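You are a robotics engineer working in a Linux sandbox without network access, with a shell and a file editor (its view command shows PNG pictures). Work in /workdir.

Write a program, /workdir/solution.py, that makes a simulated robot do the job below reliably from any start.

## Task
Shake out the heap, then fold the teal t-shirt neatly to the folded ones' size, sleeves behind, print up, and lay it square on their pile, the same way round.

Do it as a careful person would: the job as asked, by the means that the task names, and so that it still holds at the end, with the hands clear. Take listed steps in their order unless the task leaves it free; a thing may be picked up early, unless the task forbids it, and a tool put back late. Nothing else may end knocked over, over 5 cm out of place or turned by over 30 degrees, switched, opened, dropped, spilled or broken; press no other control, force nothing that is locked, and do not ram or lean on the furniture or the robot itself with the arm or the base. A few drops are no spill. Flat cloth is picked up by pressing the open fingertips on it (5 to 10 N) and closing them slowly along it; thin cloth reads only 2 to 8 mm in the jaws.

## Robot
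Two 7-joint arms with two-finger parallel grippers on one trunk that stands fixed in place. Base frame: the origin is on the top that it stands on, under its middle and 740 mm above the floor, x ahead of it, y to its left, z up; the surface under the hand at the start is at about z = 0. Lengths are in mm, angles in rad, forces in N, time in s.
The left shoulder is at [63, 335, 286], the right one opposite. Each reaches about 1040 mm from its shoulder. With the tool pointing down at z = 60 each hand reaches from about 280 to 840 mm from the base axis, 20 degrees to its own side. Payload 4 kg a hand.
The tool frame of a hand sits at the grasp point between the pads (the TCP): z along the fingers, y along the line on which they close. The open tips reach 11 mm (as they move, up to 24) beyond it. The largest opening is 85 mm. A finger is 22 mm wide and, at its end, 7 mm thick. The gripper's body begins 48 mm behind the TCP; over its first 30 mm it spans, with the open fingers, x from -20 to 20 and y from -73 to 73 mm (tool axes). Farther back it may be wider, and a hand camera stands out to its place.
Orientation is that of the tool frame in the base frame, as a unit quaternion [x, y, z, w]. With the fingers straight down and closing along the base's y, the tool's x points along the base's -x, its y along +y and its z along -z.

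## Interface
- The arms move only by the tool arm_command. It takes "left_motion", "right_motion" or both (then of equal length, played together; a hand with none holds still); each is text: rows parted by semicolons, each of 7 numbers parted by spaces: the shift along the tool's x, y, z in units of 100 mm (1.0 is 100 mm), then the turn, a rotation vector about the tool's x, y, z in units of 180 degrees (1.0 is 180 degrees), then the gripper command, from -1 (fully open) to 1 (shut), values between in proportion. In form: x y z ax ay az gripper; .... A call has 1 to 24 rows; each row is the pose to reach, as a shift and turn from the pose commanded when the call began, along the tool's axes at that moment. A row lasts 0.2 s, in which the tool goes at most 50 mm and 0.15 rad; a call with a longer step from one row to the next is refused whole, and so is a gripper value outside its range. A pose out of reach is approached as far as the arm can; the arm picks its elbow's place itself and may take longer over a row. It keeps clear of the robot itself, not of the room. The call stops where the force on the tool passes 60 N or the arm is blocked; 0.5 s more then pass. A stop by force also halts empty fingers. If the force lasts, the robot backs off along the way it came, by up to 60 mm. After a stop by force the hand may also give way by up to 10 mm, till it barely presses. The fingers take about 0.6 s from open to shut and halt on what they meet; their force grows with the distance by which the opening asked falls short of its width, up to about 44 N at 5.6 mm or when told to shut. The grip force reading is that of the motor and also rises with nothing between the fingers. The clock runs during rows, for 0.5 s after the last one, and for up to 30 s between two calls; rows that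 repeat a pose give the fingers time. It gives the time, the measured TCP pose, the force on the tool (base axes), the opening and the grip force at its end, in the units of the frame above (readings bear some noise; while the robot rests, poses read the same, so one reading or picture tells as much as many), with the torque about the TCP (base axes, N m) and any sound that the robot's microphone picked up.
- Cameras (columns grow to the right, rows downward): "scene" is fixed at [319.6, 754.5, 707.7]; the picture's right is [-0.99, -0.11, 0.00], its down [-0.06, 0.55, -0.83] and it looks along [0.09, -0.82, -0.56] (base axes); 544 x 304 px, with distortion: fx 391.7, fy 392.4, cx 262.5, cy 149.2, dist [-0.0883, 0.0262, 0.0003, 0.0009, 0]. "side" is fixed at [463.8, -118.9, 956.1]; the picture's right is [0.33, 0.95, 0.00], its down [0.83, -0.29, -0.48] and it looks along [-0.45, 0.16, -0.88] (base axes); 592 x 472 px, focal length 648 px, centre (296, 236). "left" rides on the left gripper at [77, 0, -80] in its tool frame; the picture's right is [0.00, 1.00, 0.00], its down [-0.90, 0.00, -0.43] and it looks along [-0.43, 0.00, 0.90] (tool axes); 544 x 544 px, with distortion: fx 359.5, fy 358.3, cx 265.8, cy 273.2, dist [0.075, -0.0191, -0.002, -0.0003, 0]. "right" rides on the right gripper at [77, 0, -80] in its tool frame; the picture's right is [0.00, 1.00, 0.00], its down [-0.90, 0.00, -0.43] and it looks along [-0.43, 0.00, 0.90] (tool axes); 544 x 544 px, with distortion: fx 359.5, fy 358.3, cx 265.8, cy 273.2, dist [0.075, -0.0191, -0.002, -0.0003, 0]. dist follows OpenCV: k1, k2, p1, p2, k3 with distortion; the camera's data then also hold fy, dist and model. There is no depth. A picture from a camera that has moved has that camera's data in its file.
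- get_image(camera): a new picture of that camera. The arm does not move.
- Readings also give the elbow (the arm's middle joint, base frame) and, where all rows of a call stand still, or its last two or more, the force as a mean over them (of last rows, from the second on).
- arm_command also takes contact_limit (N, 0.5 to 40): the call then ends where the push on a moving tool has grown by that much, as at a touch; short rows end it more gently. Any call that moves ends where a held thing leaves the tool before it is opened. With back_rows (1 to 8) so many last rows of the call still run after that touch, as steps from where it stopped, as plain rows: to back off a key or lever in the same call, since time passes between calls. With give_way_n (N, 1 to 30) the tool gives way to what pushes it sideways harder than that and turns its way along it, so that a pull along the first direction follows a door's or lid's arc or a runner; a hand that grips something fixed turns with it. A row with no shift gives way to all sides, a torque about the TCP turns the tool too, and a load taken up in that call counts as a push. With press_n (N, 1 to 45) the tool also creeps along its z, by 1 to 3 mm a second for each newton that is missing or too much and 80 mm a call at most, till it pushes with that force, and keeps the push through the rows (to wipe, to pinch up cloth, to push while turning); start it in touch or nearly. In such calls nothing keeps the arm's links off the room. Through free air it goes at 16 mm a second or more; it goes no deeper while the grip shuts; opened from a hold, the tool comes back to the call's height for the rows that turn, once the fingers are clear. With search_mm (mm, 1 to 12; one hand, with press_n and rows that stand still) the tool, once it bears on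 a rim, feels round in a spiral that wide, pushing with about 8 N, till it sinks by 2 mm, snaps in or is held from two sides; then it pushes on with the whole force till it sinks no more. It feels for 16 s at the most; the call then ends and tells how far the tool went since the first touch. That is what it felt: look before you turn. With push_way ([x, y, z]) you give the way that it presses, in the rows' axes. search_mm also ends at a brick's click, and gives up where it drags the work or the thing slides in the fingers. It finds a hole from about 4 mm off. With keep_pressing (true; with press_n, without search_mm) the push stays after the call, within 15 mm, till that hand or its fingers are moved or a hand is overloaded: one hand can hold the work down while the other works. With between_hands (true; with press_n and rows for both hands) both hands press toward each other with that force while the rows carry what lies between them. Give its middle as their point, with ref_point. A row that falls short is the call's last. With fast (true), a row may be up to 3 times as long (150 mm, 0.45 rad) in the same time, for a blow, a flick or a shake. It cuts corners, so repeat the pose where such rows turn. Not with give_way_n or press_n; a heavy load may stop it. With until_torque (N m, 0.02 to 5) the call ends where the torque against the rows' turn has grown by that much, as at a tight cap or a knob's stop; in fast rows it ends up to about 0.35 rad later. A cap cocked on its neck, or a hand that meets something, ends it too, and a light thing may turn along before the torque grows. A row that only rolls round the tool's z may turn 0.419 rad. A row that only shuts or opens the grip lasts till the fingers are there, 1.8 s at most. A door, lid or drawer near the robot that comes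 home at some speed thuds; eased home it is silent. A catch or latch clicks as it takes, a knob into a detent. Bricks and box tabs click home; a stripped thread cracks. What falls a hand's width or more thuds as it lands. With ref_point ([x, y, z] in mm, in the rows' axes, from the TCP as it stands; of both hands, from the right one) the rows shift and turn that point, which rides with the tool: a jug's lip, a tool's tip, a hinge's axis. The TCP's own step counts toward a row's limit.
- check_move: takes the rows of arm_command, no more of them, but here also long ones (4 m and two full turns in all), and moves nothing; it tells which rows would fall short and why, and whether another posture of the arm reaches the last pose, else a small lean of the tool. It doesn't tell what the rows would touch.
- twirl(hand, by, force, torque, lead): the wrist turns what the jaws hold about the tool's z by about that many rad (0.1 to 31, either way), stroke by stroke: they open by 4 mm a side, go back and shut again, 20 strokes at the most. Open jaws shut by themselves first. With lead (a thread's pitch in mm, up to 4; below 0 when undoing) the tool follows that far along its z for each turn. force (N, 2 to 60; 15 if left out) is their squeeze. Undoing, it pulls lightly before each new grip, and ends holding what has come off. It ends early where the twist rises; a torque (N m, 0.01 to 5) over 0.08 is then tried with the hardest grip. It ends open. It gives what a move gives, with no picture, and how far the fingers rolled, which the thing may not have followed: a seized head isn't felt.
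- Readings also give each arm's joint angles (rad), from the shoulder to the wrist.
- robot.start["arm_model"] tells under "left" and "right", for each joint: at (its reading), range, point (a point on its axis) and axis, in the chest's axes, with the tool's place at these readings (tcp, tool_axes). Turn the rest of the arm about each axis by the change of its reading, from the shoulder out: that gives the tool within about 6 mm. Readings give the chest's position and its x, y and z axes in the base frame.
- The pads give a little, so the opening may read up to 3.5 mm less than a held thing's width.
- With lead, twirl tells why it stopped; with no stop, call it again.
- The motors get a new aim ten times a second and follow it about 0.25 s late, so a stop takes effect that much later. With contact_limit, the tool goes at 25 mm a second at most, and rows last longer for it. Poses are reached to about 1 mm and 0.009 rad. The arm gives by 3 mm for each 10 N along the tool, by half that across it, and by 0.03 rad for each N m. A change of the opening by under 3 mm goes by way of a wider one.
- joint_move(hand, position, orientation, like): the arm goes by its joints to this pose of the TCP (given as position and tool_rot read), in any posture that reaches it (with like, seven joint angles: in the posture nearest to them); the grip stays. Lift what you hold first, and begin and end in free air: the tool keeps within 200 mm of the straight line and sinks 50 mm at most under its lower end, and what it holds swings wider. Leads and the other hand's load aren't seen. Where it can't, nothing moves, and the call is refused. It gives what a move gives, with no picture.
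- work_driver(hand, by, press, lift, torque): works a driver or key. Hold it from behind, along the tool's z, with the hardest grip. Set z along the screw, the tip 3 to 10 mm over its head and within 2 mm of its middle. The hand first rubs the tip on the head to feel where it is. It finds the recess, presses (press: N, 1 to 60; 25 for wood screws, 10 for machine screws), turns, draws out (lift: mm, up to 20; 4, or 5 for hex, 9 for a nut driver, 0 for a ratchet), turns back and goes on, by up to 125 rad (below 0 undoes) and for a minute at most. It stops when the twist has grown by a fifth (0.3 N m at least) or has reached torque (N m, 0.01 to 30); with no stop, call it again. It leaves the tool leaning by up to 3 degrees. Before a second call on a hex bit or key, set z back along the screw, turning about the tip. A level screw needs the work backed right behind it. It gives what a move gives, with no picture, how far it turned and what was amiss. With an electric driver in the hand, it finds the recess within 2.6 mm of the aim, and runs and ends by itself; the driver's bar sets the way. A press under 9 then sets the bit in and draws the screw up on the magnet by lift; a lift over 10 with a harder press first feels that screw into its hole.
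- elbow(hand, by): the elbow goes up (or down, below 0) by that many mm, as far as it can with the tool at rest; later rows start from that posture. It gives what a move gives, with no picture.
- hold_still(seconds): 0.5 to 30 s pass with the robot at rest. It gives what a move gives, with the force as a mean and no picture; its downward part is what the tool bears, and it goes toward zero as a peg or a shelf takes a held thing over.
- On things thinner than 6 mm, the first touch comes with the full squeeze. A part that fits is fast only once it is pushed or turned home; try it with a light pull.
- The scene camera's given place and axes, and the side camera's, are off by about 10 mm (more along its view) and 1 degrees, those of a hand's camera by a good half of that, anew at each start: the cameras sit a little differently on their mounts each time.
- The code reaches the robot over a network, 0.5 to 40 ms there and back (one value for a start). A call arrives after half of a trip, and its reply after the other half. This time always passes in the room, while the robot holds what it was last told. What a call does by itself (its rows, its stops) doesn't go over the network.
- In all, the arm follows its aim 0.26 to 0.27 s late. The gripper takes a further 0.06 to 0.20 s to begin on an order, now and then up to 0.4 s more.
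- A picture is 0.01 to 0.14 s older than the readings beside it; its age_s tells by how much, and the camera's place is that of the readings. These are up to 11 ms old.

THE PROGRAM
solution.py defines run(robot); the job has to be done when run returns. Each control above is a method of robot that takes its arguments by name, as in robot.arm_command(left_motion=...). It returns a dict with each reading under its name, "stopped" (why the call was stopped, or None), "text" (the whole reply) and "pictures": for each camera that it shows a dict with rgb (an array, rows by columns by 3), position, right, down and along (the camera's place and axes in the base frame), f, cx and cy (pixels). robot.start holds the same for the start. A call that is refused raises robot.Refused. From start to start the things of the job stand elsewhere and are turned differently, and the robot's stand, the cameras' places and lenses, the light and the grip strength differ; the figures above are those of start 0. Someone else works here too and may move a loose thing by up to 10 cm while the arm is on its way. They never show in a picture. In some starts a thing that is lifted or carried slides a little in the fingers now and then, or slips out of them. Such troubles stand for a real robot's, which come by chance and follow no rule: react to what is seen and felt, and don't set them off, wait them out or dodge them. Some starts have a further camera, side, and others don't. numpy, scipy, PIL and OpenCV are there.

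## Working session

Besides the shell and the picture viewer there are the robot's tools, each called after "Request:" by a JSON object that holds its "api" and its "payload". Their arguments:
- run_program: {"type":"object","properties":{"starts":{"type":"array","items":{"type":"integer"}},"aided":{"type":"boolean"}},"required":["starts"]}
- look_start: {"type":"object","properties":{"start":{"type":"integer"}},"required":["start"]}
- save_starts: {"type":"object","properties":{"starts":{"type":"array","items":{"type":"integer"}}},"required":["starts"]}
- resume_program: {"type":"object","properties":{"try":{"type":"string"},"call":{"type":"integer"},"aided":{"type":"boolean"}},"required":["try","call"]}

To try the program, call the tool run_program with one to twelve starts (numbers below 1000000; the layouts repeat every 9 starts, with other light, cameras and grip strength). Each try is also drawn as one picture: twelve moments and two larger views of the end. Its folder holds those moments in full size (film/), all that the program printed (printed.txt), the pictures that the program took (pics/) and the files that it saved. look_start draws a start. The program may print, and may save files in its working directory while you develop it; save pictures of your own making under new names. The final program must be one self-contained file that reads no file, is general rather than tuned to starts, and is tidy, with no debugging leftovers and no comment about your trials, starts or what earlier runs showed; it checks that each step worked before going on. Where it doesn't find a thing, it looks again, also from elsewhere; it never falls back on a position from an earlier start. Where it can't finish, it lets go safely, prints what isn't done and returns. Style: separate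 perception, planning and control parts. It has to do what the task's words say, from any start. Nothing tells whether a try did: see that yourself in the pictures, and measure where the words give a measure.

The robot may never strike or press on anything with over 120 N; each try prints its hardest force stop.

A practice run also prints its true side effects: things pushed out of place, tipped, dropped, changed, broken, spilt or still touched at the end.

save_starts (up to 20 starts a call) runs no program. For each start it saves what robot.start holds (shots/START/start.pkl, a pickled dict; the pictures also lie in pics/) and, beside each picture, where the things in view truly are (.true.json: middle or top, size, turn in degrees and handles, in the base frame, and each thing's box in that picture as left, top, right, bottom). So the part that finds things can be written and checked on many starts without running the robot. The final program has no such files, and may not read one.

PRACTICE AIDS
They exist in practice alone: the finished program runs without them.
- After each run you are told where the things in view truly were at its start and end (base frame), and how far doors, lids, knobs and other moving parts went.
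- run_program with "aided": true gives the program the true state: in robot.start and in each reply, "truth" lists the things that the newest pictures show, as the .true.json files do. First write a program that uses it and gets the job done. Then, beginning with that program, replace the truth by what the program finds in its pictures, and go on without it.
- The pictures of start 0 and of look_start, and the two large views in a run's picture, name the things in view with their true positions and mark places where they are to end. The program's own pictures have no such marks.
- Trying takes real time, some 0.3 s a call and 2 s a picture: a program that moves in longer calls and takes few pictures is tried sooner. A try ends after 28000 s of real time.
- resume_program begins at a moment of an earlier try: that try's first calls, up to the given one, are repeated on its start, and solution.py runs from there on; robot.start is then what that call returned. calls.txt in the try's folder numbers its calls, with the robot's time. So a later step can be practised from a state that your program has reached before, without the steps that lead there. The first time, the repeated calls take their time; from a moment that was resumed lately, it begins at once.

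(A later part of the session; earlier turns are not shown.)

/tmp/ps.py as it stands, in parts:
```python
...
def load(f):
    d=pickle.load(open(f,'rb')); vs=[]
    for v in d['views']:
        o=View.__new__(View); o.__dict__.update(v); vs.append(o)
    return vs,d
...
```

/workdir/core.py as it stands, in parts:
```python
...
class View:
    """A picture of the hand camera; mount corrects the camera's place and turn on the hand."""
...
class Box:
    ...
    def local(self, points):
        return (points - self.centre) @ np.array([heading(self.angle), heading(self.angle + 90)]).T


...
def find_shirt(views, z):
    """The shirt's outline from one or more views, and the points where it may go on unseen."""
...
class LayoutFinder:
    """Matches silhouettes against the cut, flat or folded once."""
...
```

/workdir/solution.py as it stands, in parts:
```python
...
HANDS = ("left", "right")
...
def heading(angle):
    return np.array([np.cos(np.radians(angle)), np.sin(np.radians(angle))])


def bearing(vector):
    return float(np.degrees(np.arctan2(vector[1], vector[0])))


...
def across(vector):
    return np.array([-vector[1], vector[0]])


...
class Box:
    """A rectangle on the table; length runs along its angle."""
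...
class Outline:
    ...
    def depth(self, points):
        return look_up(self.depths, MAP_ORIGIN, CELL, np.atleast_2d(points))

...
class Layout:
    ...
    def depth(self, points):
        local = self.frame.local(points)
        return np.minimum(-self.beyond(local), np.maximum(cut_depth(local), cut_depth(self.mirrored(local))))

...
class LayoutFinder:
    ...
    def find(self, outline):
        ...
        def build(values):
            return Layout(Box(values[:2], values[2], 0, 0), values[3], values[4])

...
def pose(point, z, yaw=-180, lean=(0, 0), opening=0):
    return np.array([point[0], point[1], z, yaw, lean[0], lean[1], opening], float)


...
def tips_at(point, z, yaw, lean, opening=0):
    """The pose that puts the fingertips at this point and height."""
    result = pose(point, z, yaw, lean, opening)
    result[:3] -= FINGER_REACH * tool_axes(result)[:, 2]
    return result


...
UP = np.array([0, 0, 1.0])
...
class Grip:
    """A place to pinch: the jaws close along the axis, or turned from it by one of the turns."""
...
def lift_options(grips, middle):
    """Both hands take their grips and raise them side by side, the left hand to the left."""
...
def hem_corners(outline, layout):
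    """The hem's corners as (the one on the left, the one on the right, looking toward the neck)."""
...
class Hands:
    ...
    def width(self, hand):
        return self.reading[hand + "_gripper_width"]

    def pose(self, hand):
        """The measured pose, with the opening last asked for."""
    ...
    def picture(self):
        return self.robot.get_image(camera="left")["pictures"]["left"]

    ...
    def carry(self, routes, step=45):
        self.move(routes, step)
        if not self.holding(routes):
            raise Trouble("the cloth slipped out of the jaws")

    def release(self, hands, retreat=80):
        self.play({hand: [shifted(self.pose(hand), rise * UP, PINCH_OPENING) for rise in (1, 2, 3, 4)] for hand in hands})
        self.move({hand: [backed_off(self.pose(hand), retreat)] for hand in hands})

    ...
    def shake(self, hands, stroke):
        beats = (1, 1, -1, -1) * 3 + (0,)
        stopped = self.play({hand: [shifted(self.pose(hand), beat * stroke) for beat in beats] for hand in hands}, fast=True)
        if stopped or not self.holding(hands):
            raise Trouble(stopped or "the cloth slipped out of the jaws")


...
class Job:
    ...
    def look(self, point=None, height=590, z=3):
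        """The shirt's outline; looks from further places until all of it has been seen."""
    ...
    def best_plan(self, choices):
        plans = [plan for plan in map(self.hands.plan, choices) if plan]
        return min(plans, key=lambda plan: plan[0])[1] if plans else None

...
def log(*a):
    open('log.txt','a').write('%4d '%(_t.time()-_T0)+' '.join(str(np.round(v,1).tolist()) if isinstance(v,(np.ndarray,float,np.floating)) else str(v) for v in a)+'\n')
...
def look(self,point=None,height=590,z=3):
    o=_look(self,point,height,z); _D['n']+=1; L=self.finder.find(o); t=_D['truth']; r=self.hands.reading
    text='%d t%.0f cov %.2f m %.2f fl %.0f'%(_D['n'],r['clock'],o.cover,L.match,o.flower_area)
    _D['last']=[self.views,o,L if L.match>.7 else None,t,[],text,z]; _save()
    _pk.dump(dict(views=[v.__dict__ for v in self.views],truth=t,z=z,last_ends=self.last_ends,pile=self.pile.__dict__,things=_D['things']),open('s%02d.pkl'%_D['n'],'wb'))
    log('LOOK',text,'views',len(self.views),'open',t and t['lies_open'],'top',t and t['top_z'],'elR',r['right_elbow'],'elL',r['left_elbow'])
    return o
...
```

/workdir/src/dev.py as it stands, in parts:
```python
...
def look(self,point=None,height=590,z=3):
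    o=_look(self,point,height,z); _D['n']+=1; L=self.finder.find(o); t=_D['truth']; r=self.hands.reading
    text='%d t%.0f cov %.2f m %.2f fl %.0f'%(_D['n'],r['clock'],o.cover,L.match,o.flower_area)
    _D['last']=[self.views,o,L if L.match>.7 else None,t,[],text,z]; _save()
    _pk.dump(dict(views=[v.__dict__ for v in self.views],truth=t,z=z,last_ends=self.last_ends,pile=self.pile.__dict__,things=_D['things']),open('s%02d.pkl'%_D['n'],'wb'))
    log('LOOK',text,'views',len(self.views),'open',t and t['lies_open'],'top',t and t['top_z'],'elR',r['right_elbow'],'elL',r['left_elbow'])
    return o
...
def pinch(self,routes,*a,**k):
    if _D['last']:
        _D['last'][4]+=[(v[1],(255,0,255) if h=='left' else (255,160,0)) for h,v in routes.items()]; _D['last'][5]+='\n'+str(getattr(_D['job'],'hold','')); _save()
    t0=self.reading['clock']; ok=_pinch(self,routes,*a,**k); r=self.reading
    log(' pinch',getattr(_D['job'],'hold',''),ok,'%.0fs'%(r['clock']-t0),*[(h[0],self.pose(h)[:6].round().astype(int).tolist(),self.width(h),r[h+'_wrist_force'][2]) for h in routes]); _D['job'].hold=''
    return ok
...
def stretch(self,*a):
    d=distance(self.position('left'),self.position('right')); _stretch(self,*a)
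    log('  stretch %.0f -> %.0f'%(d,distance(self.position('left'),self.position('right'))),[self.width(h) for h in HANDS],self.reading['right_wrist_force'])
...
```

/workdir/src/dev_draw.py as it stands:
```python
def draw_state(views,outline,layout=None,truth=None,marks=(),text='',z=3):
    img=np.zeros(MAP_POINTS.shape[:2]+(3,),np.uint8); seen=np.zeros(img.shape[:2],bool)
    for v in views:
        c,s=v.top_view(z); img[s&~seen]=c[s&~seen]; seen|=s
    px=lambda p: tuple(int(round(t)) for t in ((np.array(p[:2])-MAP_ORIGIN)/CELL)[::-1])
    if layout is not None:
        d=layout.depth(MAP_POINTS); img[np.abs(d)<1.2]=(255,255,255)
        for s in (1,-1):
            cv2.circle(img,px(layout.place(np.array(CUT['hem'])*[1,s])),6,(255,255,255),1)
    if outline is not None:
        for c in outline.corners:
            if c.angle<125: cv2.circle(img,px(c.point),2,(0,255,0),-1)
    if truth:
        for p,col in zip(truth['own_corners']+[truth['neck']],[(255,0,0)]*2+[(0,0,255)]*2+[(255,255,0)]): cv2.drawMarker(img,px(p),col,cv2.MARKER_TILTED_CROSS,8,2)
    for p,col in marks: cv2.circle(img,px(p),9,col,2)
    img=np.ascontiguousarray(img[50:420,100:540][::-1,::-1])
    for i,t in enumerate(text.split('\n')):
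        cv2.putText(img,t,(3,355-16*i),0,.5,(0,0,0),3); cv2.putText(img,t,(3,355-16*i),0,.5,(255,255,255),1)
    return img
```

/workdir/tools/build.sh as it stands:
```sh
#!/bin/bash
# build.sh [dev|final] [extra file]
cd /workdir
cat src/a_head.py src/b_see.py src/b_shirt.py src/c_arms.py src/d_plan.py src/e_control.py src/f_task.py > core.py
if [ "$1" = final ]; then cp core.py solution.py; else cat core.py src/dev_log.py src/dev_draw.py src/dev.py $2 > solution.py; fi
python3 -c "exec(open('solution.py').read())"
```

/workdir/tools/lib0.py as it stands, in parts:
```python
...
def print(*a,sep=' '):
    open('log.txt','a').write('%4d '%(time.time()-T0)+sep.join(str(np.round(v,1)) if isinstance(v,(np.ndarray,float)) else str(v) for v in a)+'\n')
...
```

```bash
cd /workdir; cat > tools/res.py <<'E'
"""res.py RUN exp.py : dev solution.py that resumes with the job state of RUN; exp.py defines exp(job,robot)"""
import sys,pickle,re,glob,subprocess,numpy as np
run,exp=sys.argv[1:3]
st=pickle.load(open('/workdir/shots/0/start.pkl','rb'))
d=pickle.load(open(sorted(glob.glob(f'/workdir/runs/{run}/s*.pkl'))[0],'rb'))
if 'mount' in d: mount=d['mount']
else: mount=np.array(eval(re.search(r'mount (\[.*?\])',open(f'/workdir/runs/{run}/log.txt').read()).group(1)))/[1,1,1,57,57,57]
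p=d['pile']
code=f'''
_MODEL={st["arm_model"]!r}
{open(exp).read()}
def _run(robot):
    robot.start['arm_model']=_MODEL; robot.start.setdefault('chest position',[0,0,285.6])
    job=Job(robot); job.mount=np.array({list(map(float,mount))!r}); job.pile_top=33
    job.pile=Box(np.array({list(map(float,p["centre"]))!r}),{float(p["angle"])},{float(p["length"])},{float(p["width"])})
    for h in HANDS:
        if job.hands.width(h)<20: job.hands.aim[h][6]=0
    try: exp(job,robot)
    except Trouble as t: log('TROUBLE',t)
'''
open('/tmp/res_extra.py','w').write(code)
subprocess.run(['/workdir/tools/build.sh','dev','/tmp/res_extra.py'])
E
mkdir -p exp; cat > exp/lay1.py <<'E'
def exp(job,robot):
    H=job.hands
    held={h:H.pose(h) for h in HANDS}; log(held['left'],held['right'])
    def to(x,z,lean=0): return {h:[pose((x,held[h][1]),z,held[h][3],(lean,0))] for h in HANDS}
    def tips(x,z,lean=0): return {h:[tips_at((x,held[h][1]),z,held[h][3],(lean,0))] for h in HANDS}
    def pic(): robot.get_image(camera='scene'); log(H.pose('left'),H.pose('right'),H.reading['right_elbow'],[H.width(h) for h in HANDS])
    pic(); H.picture()
    H.carry(to(170,500),40); pic()
    H.carry(to(170,420),40); pic()
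    H.carry(to(290,300),40); pic()
    H.carry(to(440,150),40); pic()
    H.carry(tips(560,25,-15),40); pic()
    H.carry(tips(620,10,-20),30); pic()
    H.release(HANDS); job.look()
E
python3 tools/res.py 011_start9 exp/lay1.py
```

```text
(no output)
```

Request:
{"api": "resume_program", "payload": {"try": "011_start9", "call": 41, "aided": true}}

```text
start 9: the program ran to its end; ended at 129 s after 18 calls; force stops 0; side effects: none; picture: runs/012_start9/film.png
truly, at the start (base frame, mm): teal t-shirt middle [204.0, 22.0, 32.0], its own corners (two of the hem, then the upper outer ends) [[200.0, 101.0, 1.0], [209.0, 29.0, 1.0], [106.0, -27.0, 1.0], [281.0, 77.0, 1.0]], the middle of its top edge [182.0, -62.0, 5.0], 20% lying open; shirt basket middle [361.0, -305.0, 25.0], turned 178.0 degrees
truly, at the end (base frame, mm): teal t-shirt middle [437.0, 84.0, 5.0], its own corners (two of the hem, then the upper outer ends) [[623.0, -52.0, 26.0], [645.0, 222.0, 22.0], [325.0, 307.0, 5.0], [315.0, -49.0, 16.0]], the middle of its top edge [249.0, 74.0, 2.0], 84% lying open; shirt basket middle [361.0, -305.0, 25.0], turned 178.0 degrees
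```

```bash
cd /workdir; cat runs/012_start9/log.txt | cut -c1-200; ls runs/012_start9/pics; cat tools/mont.py
```

```text
 338 [363.3, 262.2, 477.7, -179.8, 0.5, 0.0, 0.0] [360.1, -51.0, 476.0, -179.9, -0.2, 0.3, 0.0]
 339 [363.3, 262.2, 477.7, -179.8, 0.5, 0.0, 0.0] [360.1, -51.0, 476.0, -179.9, -0.2, 0.3, 0.0] [150.6, -267.2, 694.3] [1.7, 2.0]
 345 [169.8, 261.1, 500.1, -180.0, -0.1, -0.0, 0.0] [167.9, -53.0, 499.1, -179.8, 0.0, -0.2, 0.0] [63.6, -334.5, 708.1] [1.7, 2.0]
 348   ELBOW [58.5, -341.9, 706.5] [169.7, -48.4, 421.4, -179.8, 0.0, -0.1, 0.0]
 349 [167.9, 260.4, 419.7, -180.0, -0.1, -0.1, 0.0] [169.7, -48.4, 421.4, -179.8, 0.0, -0.1, 0.0] [58.5, -341.9, 706.5] [1.7, 2.0]
 354 [289.5, 263.3, 301.2, -179.4, 0.1, 0.1, 0.0] [290.0, -52.6, 300.5, -180.1, 0.3, 0.1, 0.0] [110.6, -295.1, 699.9] [1.7, 2.0]
 359 [442.1, 262.7, 150.0, -179.8, -0.0, 0.1, 0.0] [441.2, -51.5, 149.2, -179.9, -0.1, 0.1, 0.0] [251.8, -220.4, 646.0] [1.7, 2.0]
 364 [551.4, 264.3, 47.4, -179.8, -15.1, -0.3, 0.0] [553.2, -50.7, 50.0, -179.9, -15.1, -0.1, 0.0] [300.2, -165.9, 592.8] [1.7, 2.0]
 369 [613.5, 261.7, 32.6, -180.1, -19.9, 0.1, 0.0] [612.8, -50.0, 34.4, -179.8, -20.0, 0.1, 0.0] [322.0, -149.6, 559.0] [1.7, 2.0]
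 382 LOOK 1 t129 cov 0.85 m 0.92 fl 3412 views 1 open 0.8 top 34.0 elR [173.6, -310.7, 692.9] elL [84.2, 333.3, 706.9]
 382 END 129.2 mount [3.2, -0.9, 1.3, -0.1, 0.6, -0.0] {'name': 'teal t-shirt', 'centre': [437.0, 84.0, 5.0], 'corners': [[311.0, -98.0, 3.0], [643.0, -62.0, 10.0], [649.0, 219.0, 13.0], [324.0, 319.0
057_scene.json
057_scene.png
058_left.json
058_left.png
060_scene.json
060_scene.png
062_scene.json
062_scene.png
064_scene.json
064_scene.png
066_scene.json
066_scene.png
068_scene.json
068_scene.png
070_scene.json
070_scene.png
074_left.json
074_left.png
import sys
from PIL import Image, ImageDraw
def mont(files,out,cols,w=None,labels=None):
    ims=[Image.open(f).convert('RGB') if isinstance(f,str) else Image.fromarray(f) for f in files]
    if w: ims=[i.resize((w,int(i.height*w/i.width)),Image.LANCZOS) for i in ims]
    W=max(i.width for i in ims);H=max(i.height for i in ims)
    rows=(len(ims)+cols-1)//cols
    M=Image.new('RGB',(W*cols,H*rows))
    for k,i in enumerate(ims):
        d=ImageDraw.Draw(i)
        lab=labels[k] if labels else (files[k][-28:] if isinstance(files[k],str) else str(k))
        d.rectangle((0,0,6*len(lab)+4,11),fill=(0,0,0)); d.text((2,0),lab,fill=(255,255,0))
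        M.paste(i,((k%cols)*W,(k//cols)*H))
    M.save(out)
if __name__=='__main__':
    mont(sys.argv[4:],sys.argv[1],int(sys.argv[2]),int(sys.argv[3]) or None)
```

```bash
cd /workdir; python3 tools/mont.py view/a.png 3 544 runs/012_start9/pics/*scene.png runs/012_start9/pics/*left.png
```

```text
(no output)
```

View /workdir/view/a.png

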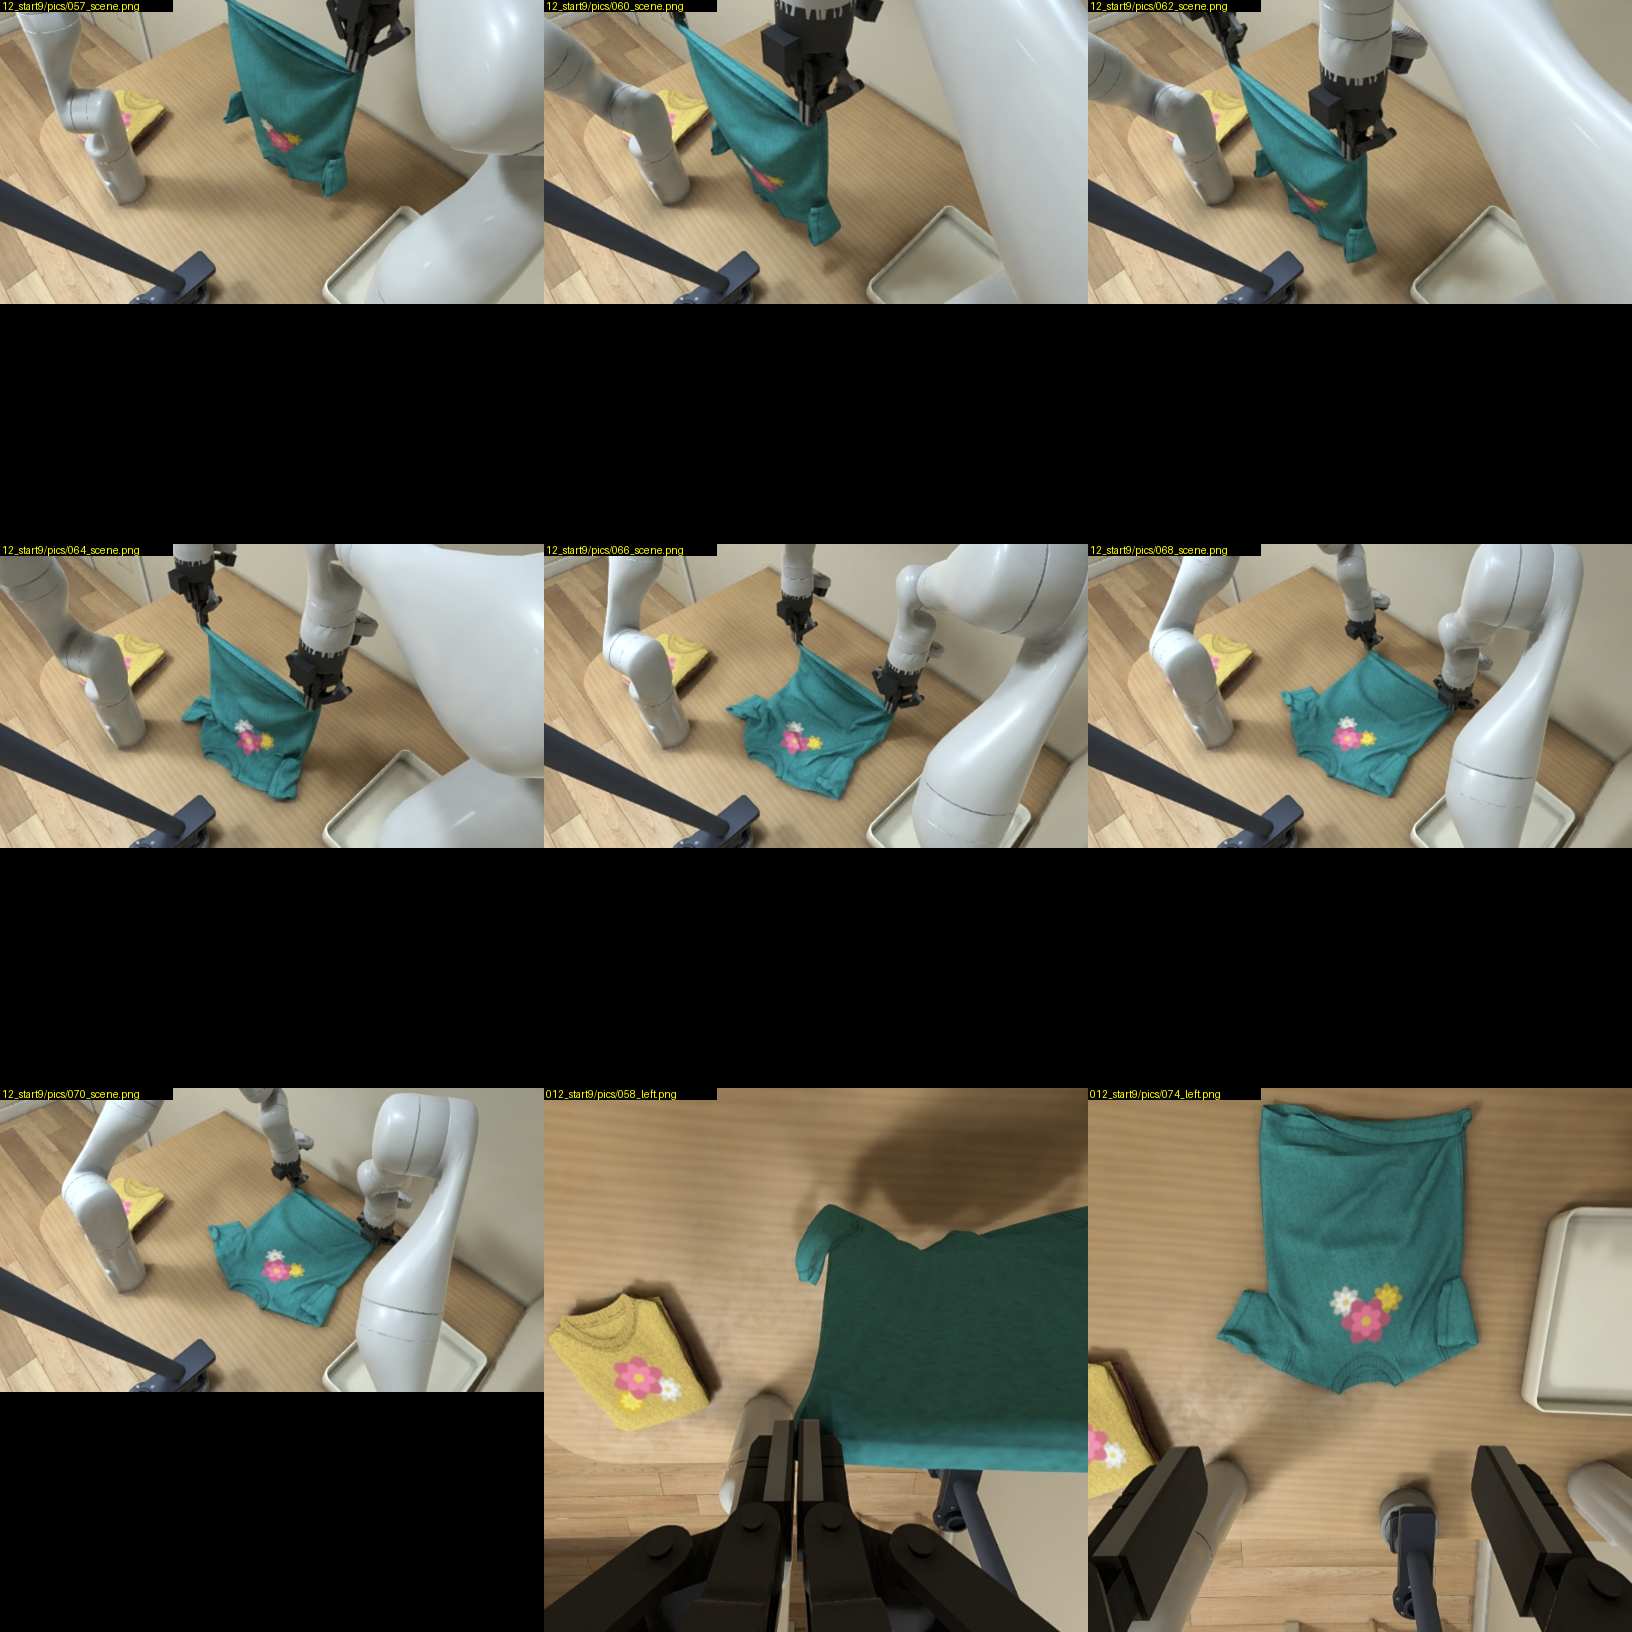

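```bash
cd /workdir; cat > tools/res.py <<'E'
"""res.py exp.py RUN:CALL[:variant] ... : dev solution.py that resumes with the job state of the RUN whose call has this clock; exp.py defines exp(job,robot,variant)"""
import sys,pickle,re,glob,subprocess,numpy as np
exp=sys.argv[1]
st=pickle.load(open('/workdir/shots/0/start.pkl','rb'))
states=[]
for a in sys.argv[2:]:
    run,call,var=(a+':0').split(':')[:3]
    d=pickle.load(open(sorted(glob.glob(f'/workdir/runs/{run}/s*.pkl'))[0],'rb'))
    if 'mount' in d: mount=d['mount']
    else: mount=np.array(eval(re.search(r'mount (\[.*?\])',open(f'/workdir/runs/{run}/log.txt').read()).group(1)))/[1,1,1,57,57,57]
    t=[float(l.split()[1]) for l in open(f'/workdir/runs/{run}/calls.txt') if l.split()[0]==call][0]
    p=d['pile']; states.append((t,list(map(float,mount)),list(map(float,p['centre'])),[float(p[k]) for k in ('angle','length','width')],var))
print([(s[0],s[-1]) for s in states])
code=f'''
_MODEL={st["arm_model"]!r}
{open(exp).read()}
def _run(robot):
    robot.start['arm_model']=_MODEL; robot.start.setdefault('chest position',[0,0,285.6])
    t,mount,centre,box,var=min({states!r},key=lambda s:abs(s[0]-robot.start['clock']))
    job=Job(robot); job.mount=np.array(mount); job.pile_top=33
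    job.pile=Box(np.array(centre),*box); log('RESUME',t,var)
    for h in HANDS:
        if job.hands.width(h)<20: job.hands.aim[h][6]=0
    try: exp(job,robot,var)
    except Trouble as t: log('TROUBLE',t)
'''
open('/tmp/res_extra.py','w').write(code)
subprocess.run(['/workdir/tools/build.sh','dev','/tmp/res_extra.py'])
E
sed -i "s/last_ends=self.last_ends,pile/mount=self.mount,last_ends=self.last_ends,pile/" src/dev.py
cat > exp/lay2.py <<'E'
def exp(job,robot,var):
    H=job.hands
    o=job.look(); L=job.finder.find(o); hem=hem_corners(o,L)
    a,b=sorted((c.point for c in hem),key=lambda p:-p[1])
    along=heading(bearing(a-b)); into=across(along); into*=np.sign(into@(o.centre-a))
    inset={'a':20,'b':14}[var]
    grips={}
    for h,p,s in (('left',a,-1),('right',b,1)):
        q=p+s*17*along+25*into
        while o.depth(q)[0]>0: q=q-into
        grips[h]=Grip(q+inset*into,bearing(into),2)
    routes=job.best_plan([lift_options(grips,job.middle)]); log(routes['left'][-1],routes['right'][-1])
    H.pinch(routes); H.carry({h:r[2:] for h,r in routes.items()}); H.stretch(540); H.shake(HANDS,25*UP)
    held={h:H.pose(h) for h in HANDS}
    def at(h,x,z,lean=0): return tips_at((x,held[h][1]),z,held[h][3],(lean,0))
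    def pic(): robot.get_image(camera='scene'); log(H.pose('left'),H.pose('right'),H.reading['right_elbow'],[H.width(h) for h in HANDS])
    H.carry({h:[at(h,180,460)] for h in HANDS},40); pic()
    H.carry({h:[at(h,180,415),at(h,300,280),at(h,450,130),at(h,560,30),at(h,615,10)] for h in HANDS},40); pic()
    H.release(HANDS); job.look()
E
grep -c . runs/011_start7/calls.txt; grep get_image runs/011_start7/calls.txt | tr '\n' ';'
python3 tools/res.py exp/lay2.py 011_start9:34:a 011_start7:34:b
```

```text
93
4 17.7 s get_image;6 19.5 s get_image;8 21.7 s get_image;10 23.5 s get_image;12 25.4 s get_image;22 55.3 s get_image;34 86.0 s get_image;47 123.9 s get_image;59 161.3 s get_image;71 194.6 s get_image;83 228.5 s get_image;[(88.2, 'a'), (86.0, 'b')]
```

Request:
{"api": "resume_program", "payload": {"try": "011_start9", "call": 34, "aided": true}}

```text
start 9: the program ran to its end; ended at 118 s after 17 calls; force stops 0; side effects: none; picture: runs/013_start9/film.png
truly, at the start (base frame, mm): teal t-shirt middle [204.0, 22.0, 32.0], its own corners (two of the hem, then the upper outer ends) [[200.0, 101.0, 1.0], [209.0, 29.0, 1.0], [106.0, -27.0, 1.0], [281.0, 77.0, 1.0]], the middle of its top edge [182.0, -62.0, 5.0], 20% lying open; shirt basket middle [361.0, -305.0, 25.0], turned 178.0 degrees
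truly, at the end (base frame, mm): teal t-shirt middle [423.0, 106.0, 5.0], its own corners (two of the hem, then the upper outer ends) [[616.0, -36.0, 20.0], [591.0, 254.0, 15.0], [324.0, 335.0, 10.0], [314.0, -59.0, 35.0]], the middle of its top edge [231.0, 109.0, 2.0], 86% lying open; shirt basket middle [361.0, -305.0, 25.0], turned 178.0 degrees
```

Request:
{"api": "resume_program", "payload": {"try": "011_start7", "call": 34, "aided": true}}

```text
start 7: the program ran to its end; ended at 120 s after 17 calls; force stops 0; side effects: none; picture: runs/014_start7/film.png
truly, at the start (base frame, mm): teal t-shirt middle [186.0, 28.0, 32.0], its own corners (two of the hem, then the upper outer ends) [[190.0, -51.0, 1.0], [181.0, 21.0, 1.0], [284.0, 77.0, 1.0], [109.0, -27.0, 1.0]], the middle of its top edge [208.0, 112.0, 5.0], 20% lying open; shirt basket middle [374.0, -313.0, 25.0], turned -177.0 degrees; folded yellow t-shirt middle [159.0, 522.0, 31.0], turned -83.0 degrees
truly, at the end (base frame, mm): teal t-shirt middle [426.0, 121.0, 4.0], its own corners (two of the hem, then the upper outer ends) [[647.0, -46.0, 13.0], [650.0, 250.0, 14.0], [327.0, 353.0, 14.0], [287.0, -31.0, 21.0]], the middle of its top edge [234.0, 122.0, 2.0], 92% lying open; shirt basket middle [374.0, -313.0, 25.0], turned -177.0 degrees
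```

```bash
cd /workdir; for r in $(ls -d runs/* | tail -2); do echo $r; cut -c1-200 $r/log.txt; done; python3 tools/mont.py view/a.png 3 544 $(for r in $(ls -d runs/* | tail -2); do ls $r/pics/*.png | tail -3; done)
```

```text
runs/013_start9
 281 RESUME 88.2 a
 283 LOOK 1 t89 cov 0.71 m 0.97 fl 0 views 1 open 0.7 top 28.0 elR [171.9, -314.8, 692.6] elL [112.2, 349.4, 702.6]
 284 [360.0, 238.2, 480.0, -270.0, 0.0, 0.0, 0.0] [360.0, -28.2, 480.0, -270.0, 0.0, 0.0, 0.0]
 309  pinch  True 9s ('l', [330, 222, 27, -261, 0, 0], 1.9, 6.7) ('r', [374, -41, 27, -261, 0, -1], 2.3, 7.5)
 329   play ['contact_limit'] stopped in row 3 (right hand): the force on the tool changed by as much as was asked; the commanded pose now lies on the row's line, as far along as the tool got | stoppe
 332   stretch 259 -> 292 [1.9, 2.3] [-0.8, 1.5, 0.1]
 351 [178.3, 252.3, 483.9, -269.5, 0.0, -0.3, 0.0] [180.5, -41.8, 484.3, -269.8, 0.1, -0.4, 0.0] [66.3, -320.9, 707.8] [1.9, 2.3]
 370 [617.5, 250.8, 32.5, -269.9, 0.1, -0.1, 0.0] [616.2, -40.8, 32.6, -269.8, -0.1, 0.1, 0.0] [327.5, -63.4, 468.9] [1.9, 2.3]
 380   ELBOW [181.6, -336.3, 689.0] [418.5, -228.9, 199.8, -180.0, -0.2, -0.0, 30.0]
 382 LOOK 2 t118 cov 0.88 m 0.94 fl 3392 views 1 open 0.9 top 35.0 elR [181.6, -336.3, 689.0] elL [76.7, 322.9, 706.9]
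 382 END 117.6 mount [3.2, -0.9, 1.3, -0.1, 0.6, -0.0] {'name': 'teal t-shirt', 'centre': [423.0, 106.0, 5.0], 'corners': [[321.0, 348.0, 11.0], [303.0, -88.0, 3.0], [624.0, -50.0, 13.0], [615.0, 262.
runs/014_start7
 208 RESUME 86.0 b
 211 LOOK 1 t87 cov 0.72 m 0.96 fl 600 views 1 open 0.7 top 26.0 elR [174.6, -306.8, 692.3] elL [76.6, 322.9, 705.7]
 211 [360.0, 240.6, 480.0, -89.4, 0.0, 0.0, 0.0] [360.0, -30.6, 480.0, -89.4, 0.0, 0.0, 0.0]
 260  pinch  True 13s ('l', [368, 286, 27, -99, 0, 0], 2.0, 5.9) ('r', [320, 20, 26, -99, 0, 0], 3.3, 7.1)
 275   play ['contact_limit'] stopped in row 3 (right hand): the force on the tool changed by as much as was asked; the commanded pose now lies on the row's line, as far along as the tool got | stoppe
 277   stretch 268 -> 301 [2.0, 3.3] [0.3, 2.4, -0.1]
 292 [179.4, 255.2, 482.7, -89.3, -0.0, -0.0, 0.0] [178.1, -45.4, 483.7, -89.6, 0.0, -0.2, 0.0] [69.1, -330.6, 705.6] [1.6, 3.3]
 307 [615.3, 254.6, 35.3, -89.4, 0.2, 0.0, 0.0] [614.7, -46.8, 34.2, -89.7, 0.3, -0.2, 0.0] [403.2, -220.3, 499.9] [1.6, 3.3]
 319 LOOK 2 t120 cov 0.92 m 0.95 fl 3628 views 1 open 0.9 top 24.0 elR [168.0, -271.8, 688.1] elL [74.0, 327.5, 705.6]
 319 END 120.2 mount [-0.0, 4.9, -0.5, -0.2, -0.1, 0.1] {'name': 'teal t-shirt', 'centre': [426.0, 121.0, 4.0], 'corners': [[335.0, 364.0, 9.0], [290.0, -76.0, 11.0], [647.0, -46.0, 13.0], [654.0, 260
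```

View /workdir/view/a.png

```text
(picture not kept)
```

```bash
cd /workdir
grep -h MOVED runs/011*/log.txt; cat > tools/off.py <<'E'
"""offline helpers"""
import pickle,glob,re
exec(open('/workdir/core.py').read(),globals()); exec(open('/workdir/src/dev_draw.py').read(),globals())
np.set_printoptions(suppress=True,linewidth=200,precision=1)
def load(f):
    d=pickle.load(open(f,'rb')); vs=[]
    for v in d['views']:
        o=View.__new__(View); o.__dict__.update(v); vs.append(o)
    return vs,d
E
cat > /tmp/t.py <<'E'
exec(open('/workdir/tools/off.py').read())
F=LayoutFinder(); ims=[]
for f in ['013_start9/s02','014_start7/s02','012_start9/s01','011_start9/s07','011_start13/s06','011_start12/s07','011_start13/s04','011_start12/s05']:
    vs,d=load('/workdir/runs/'+f+'.pkl'); o,u=find_shirt(vs,3); L=F.find(o); t=d['truth']
    print(f,len(u),'%.2f'%L.match,L.frame.centre,'%.1f'%L.frame.angle,'%.0f %.0f'%(L.normal,L.offset),'neck',L.frame.local(np.array(t['neck'][:2])),'hem',L.frame.local(np.array(t['own_corners'])[:2,:2]).ravel())
    ims.append(draw_state(vs,o,L,t,[],f))
cv2.imwrite('/workdir/view/a.png',np.vstack([np.hstack(ims[:4]),np.hstack(ims[4:])])[...,::-1])
E
python3 /tmp/t.py
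```

```text
1059 MOVED shirt basket [361.0, -305.0, 25.0] [360.0, -313.0, 25.0]
013_start9/s02 0 0.94 [655.9 104.7] 179.0 183 189 neck [424.9   3.3] hem [  37.3  141.3   67.5 -148.2]
014_start7/s02 0 0.95 [654.6 108.5] 177.4 96 171 neck [420.8   5.7] hem [   0.6  154.7   11.1 -141.1]
012_start9/s01 0 0.92 [657.   74.4] 180.3 96 152 neck [408.   -1.9] hem [  34.7  126.2   11.2 -147.7]
011_start9/s07 0 0.95 [672.9 107.3] 182.2 180 177 neck [427.1  -3.1] hem [  77.1  160.4   77.9 -156.8]
011_start13/s06 0 0.95 [669.3  96.5] 178.9 179 182 neck [434.3   2.2] hem [  73.3 -150.    79.3  151.1]
011_start12/s07 0 0.93 [678.5  95.9] 175.3 180 174 neck [432.5  -6.7] hem [  79.1 -139.1   67.8  144.9]
011_start13/s04 0 0.85 [ 502.1 -163.2] 107.0 114 129 neck [408.1  -6.2] hem [ 44.8 -97.2  31.9  83.4]
011_start12/s05 0 0.89 [ 497.2 -129. ] 104.5 173 187 neck [421.7   5.1] hem [  21.6 -112.7   50.4  139.1]
```

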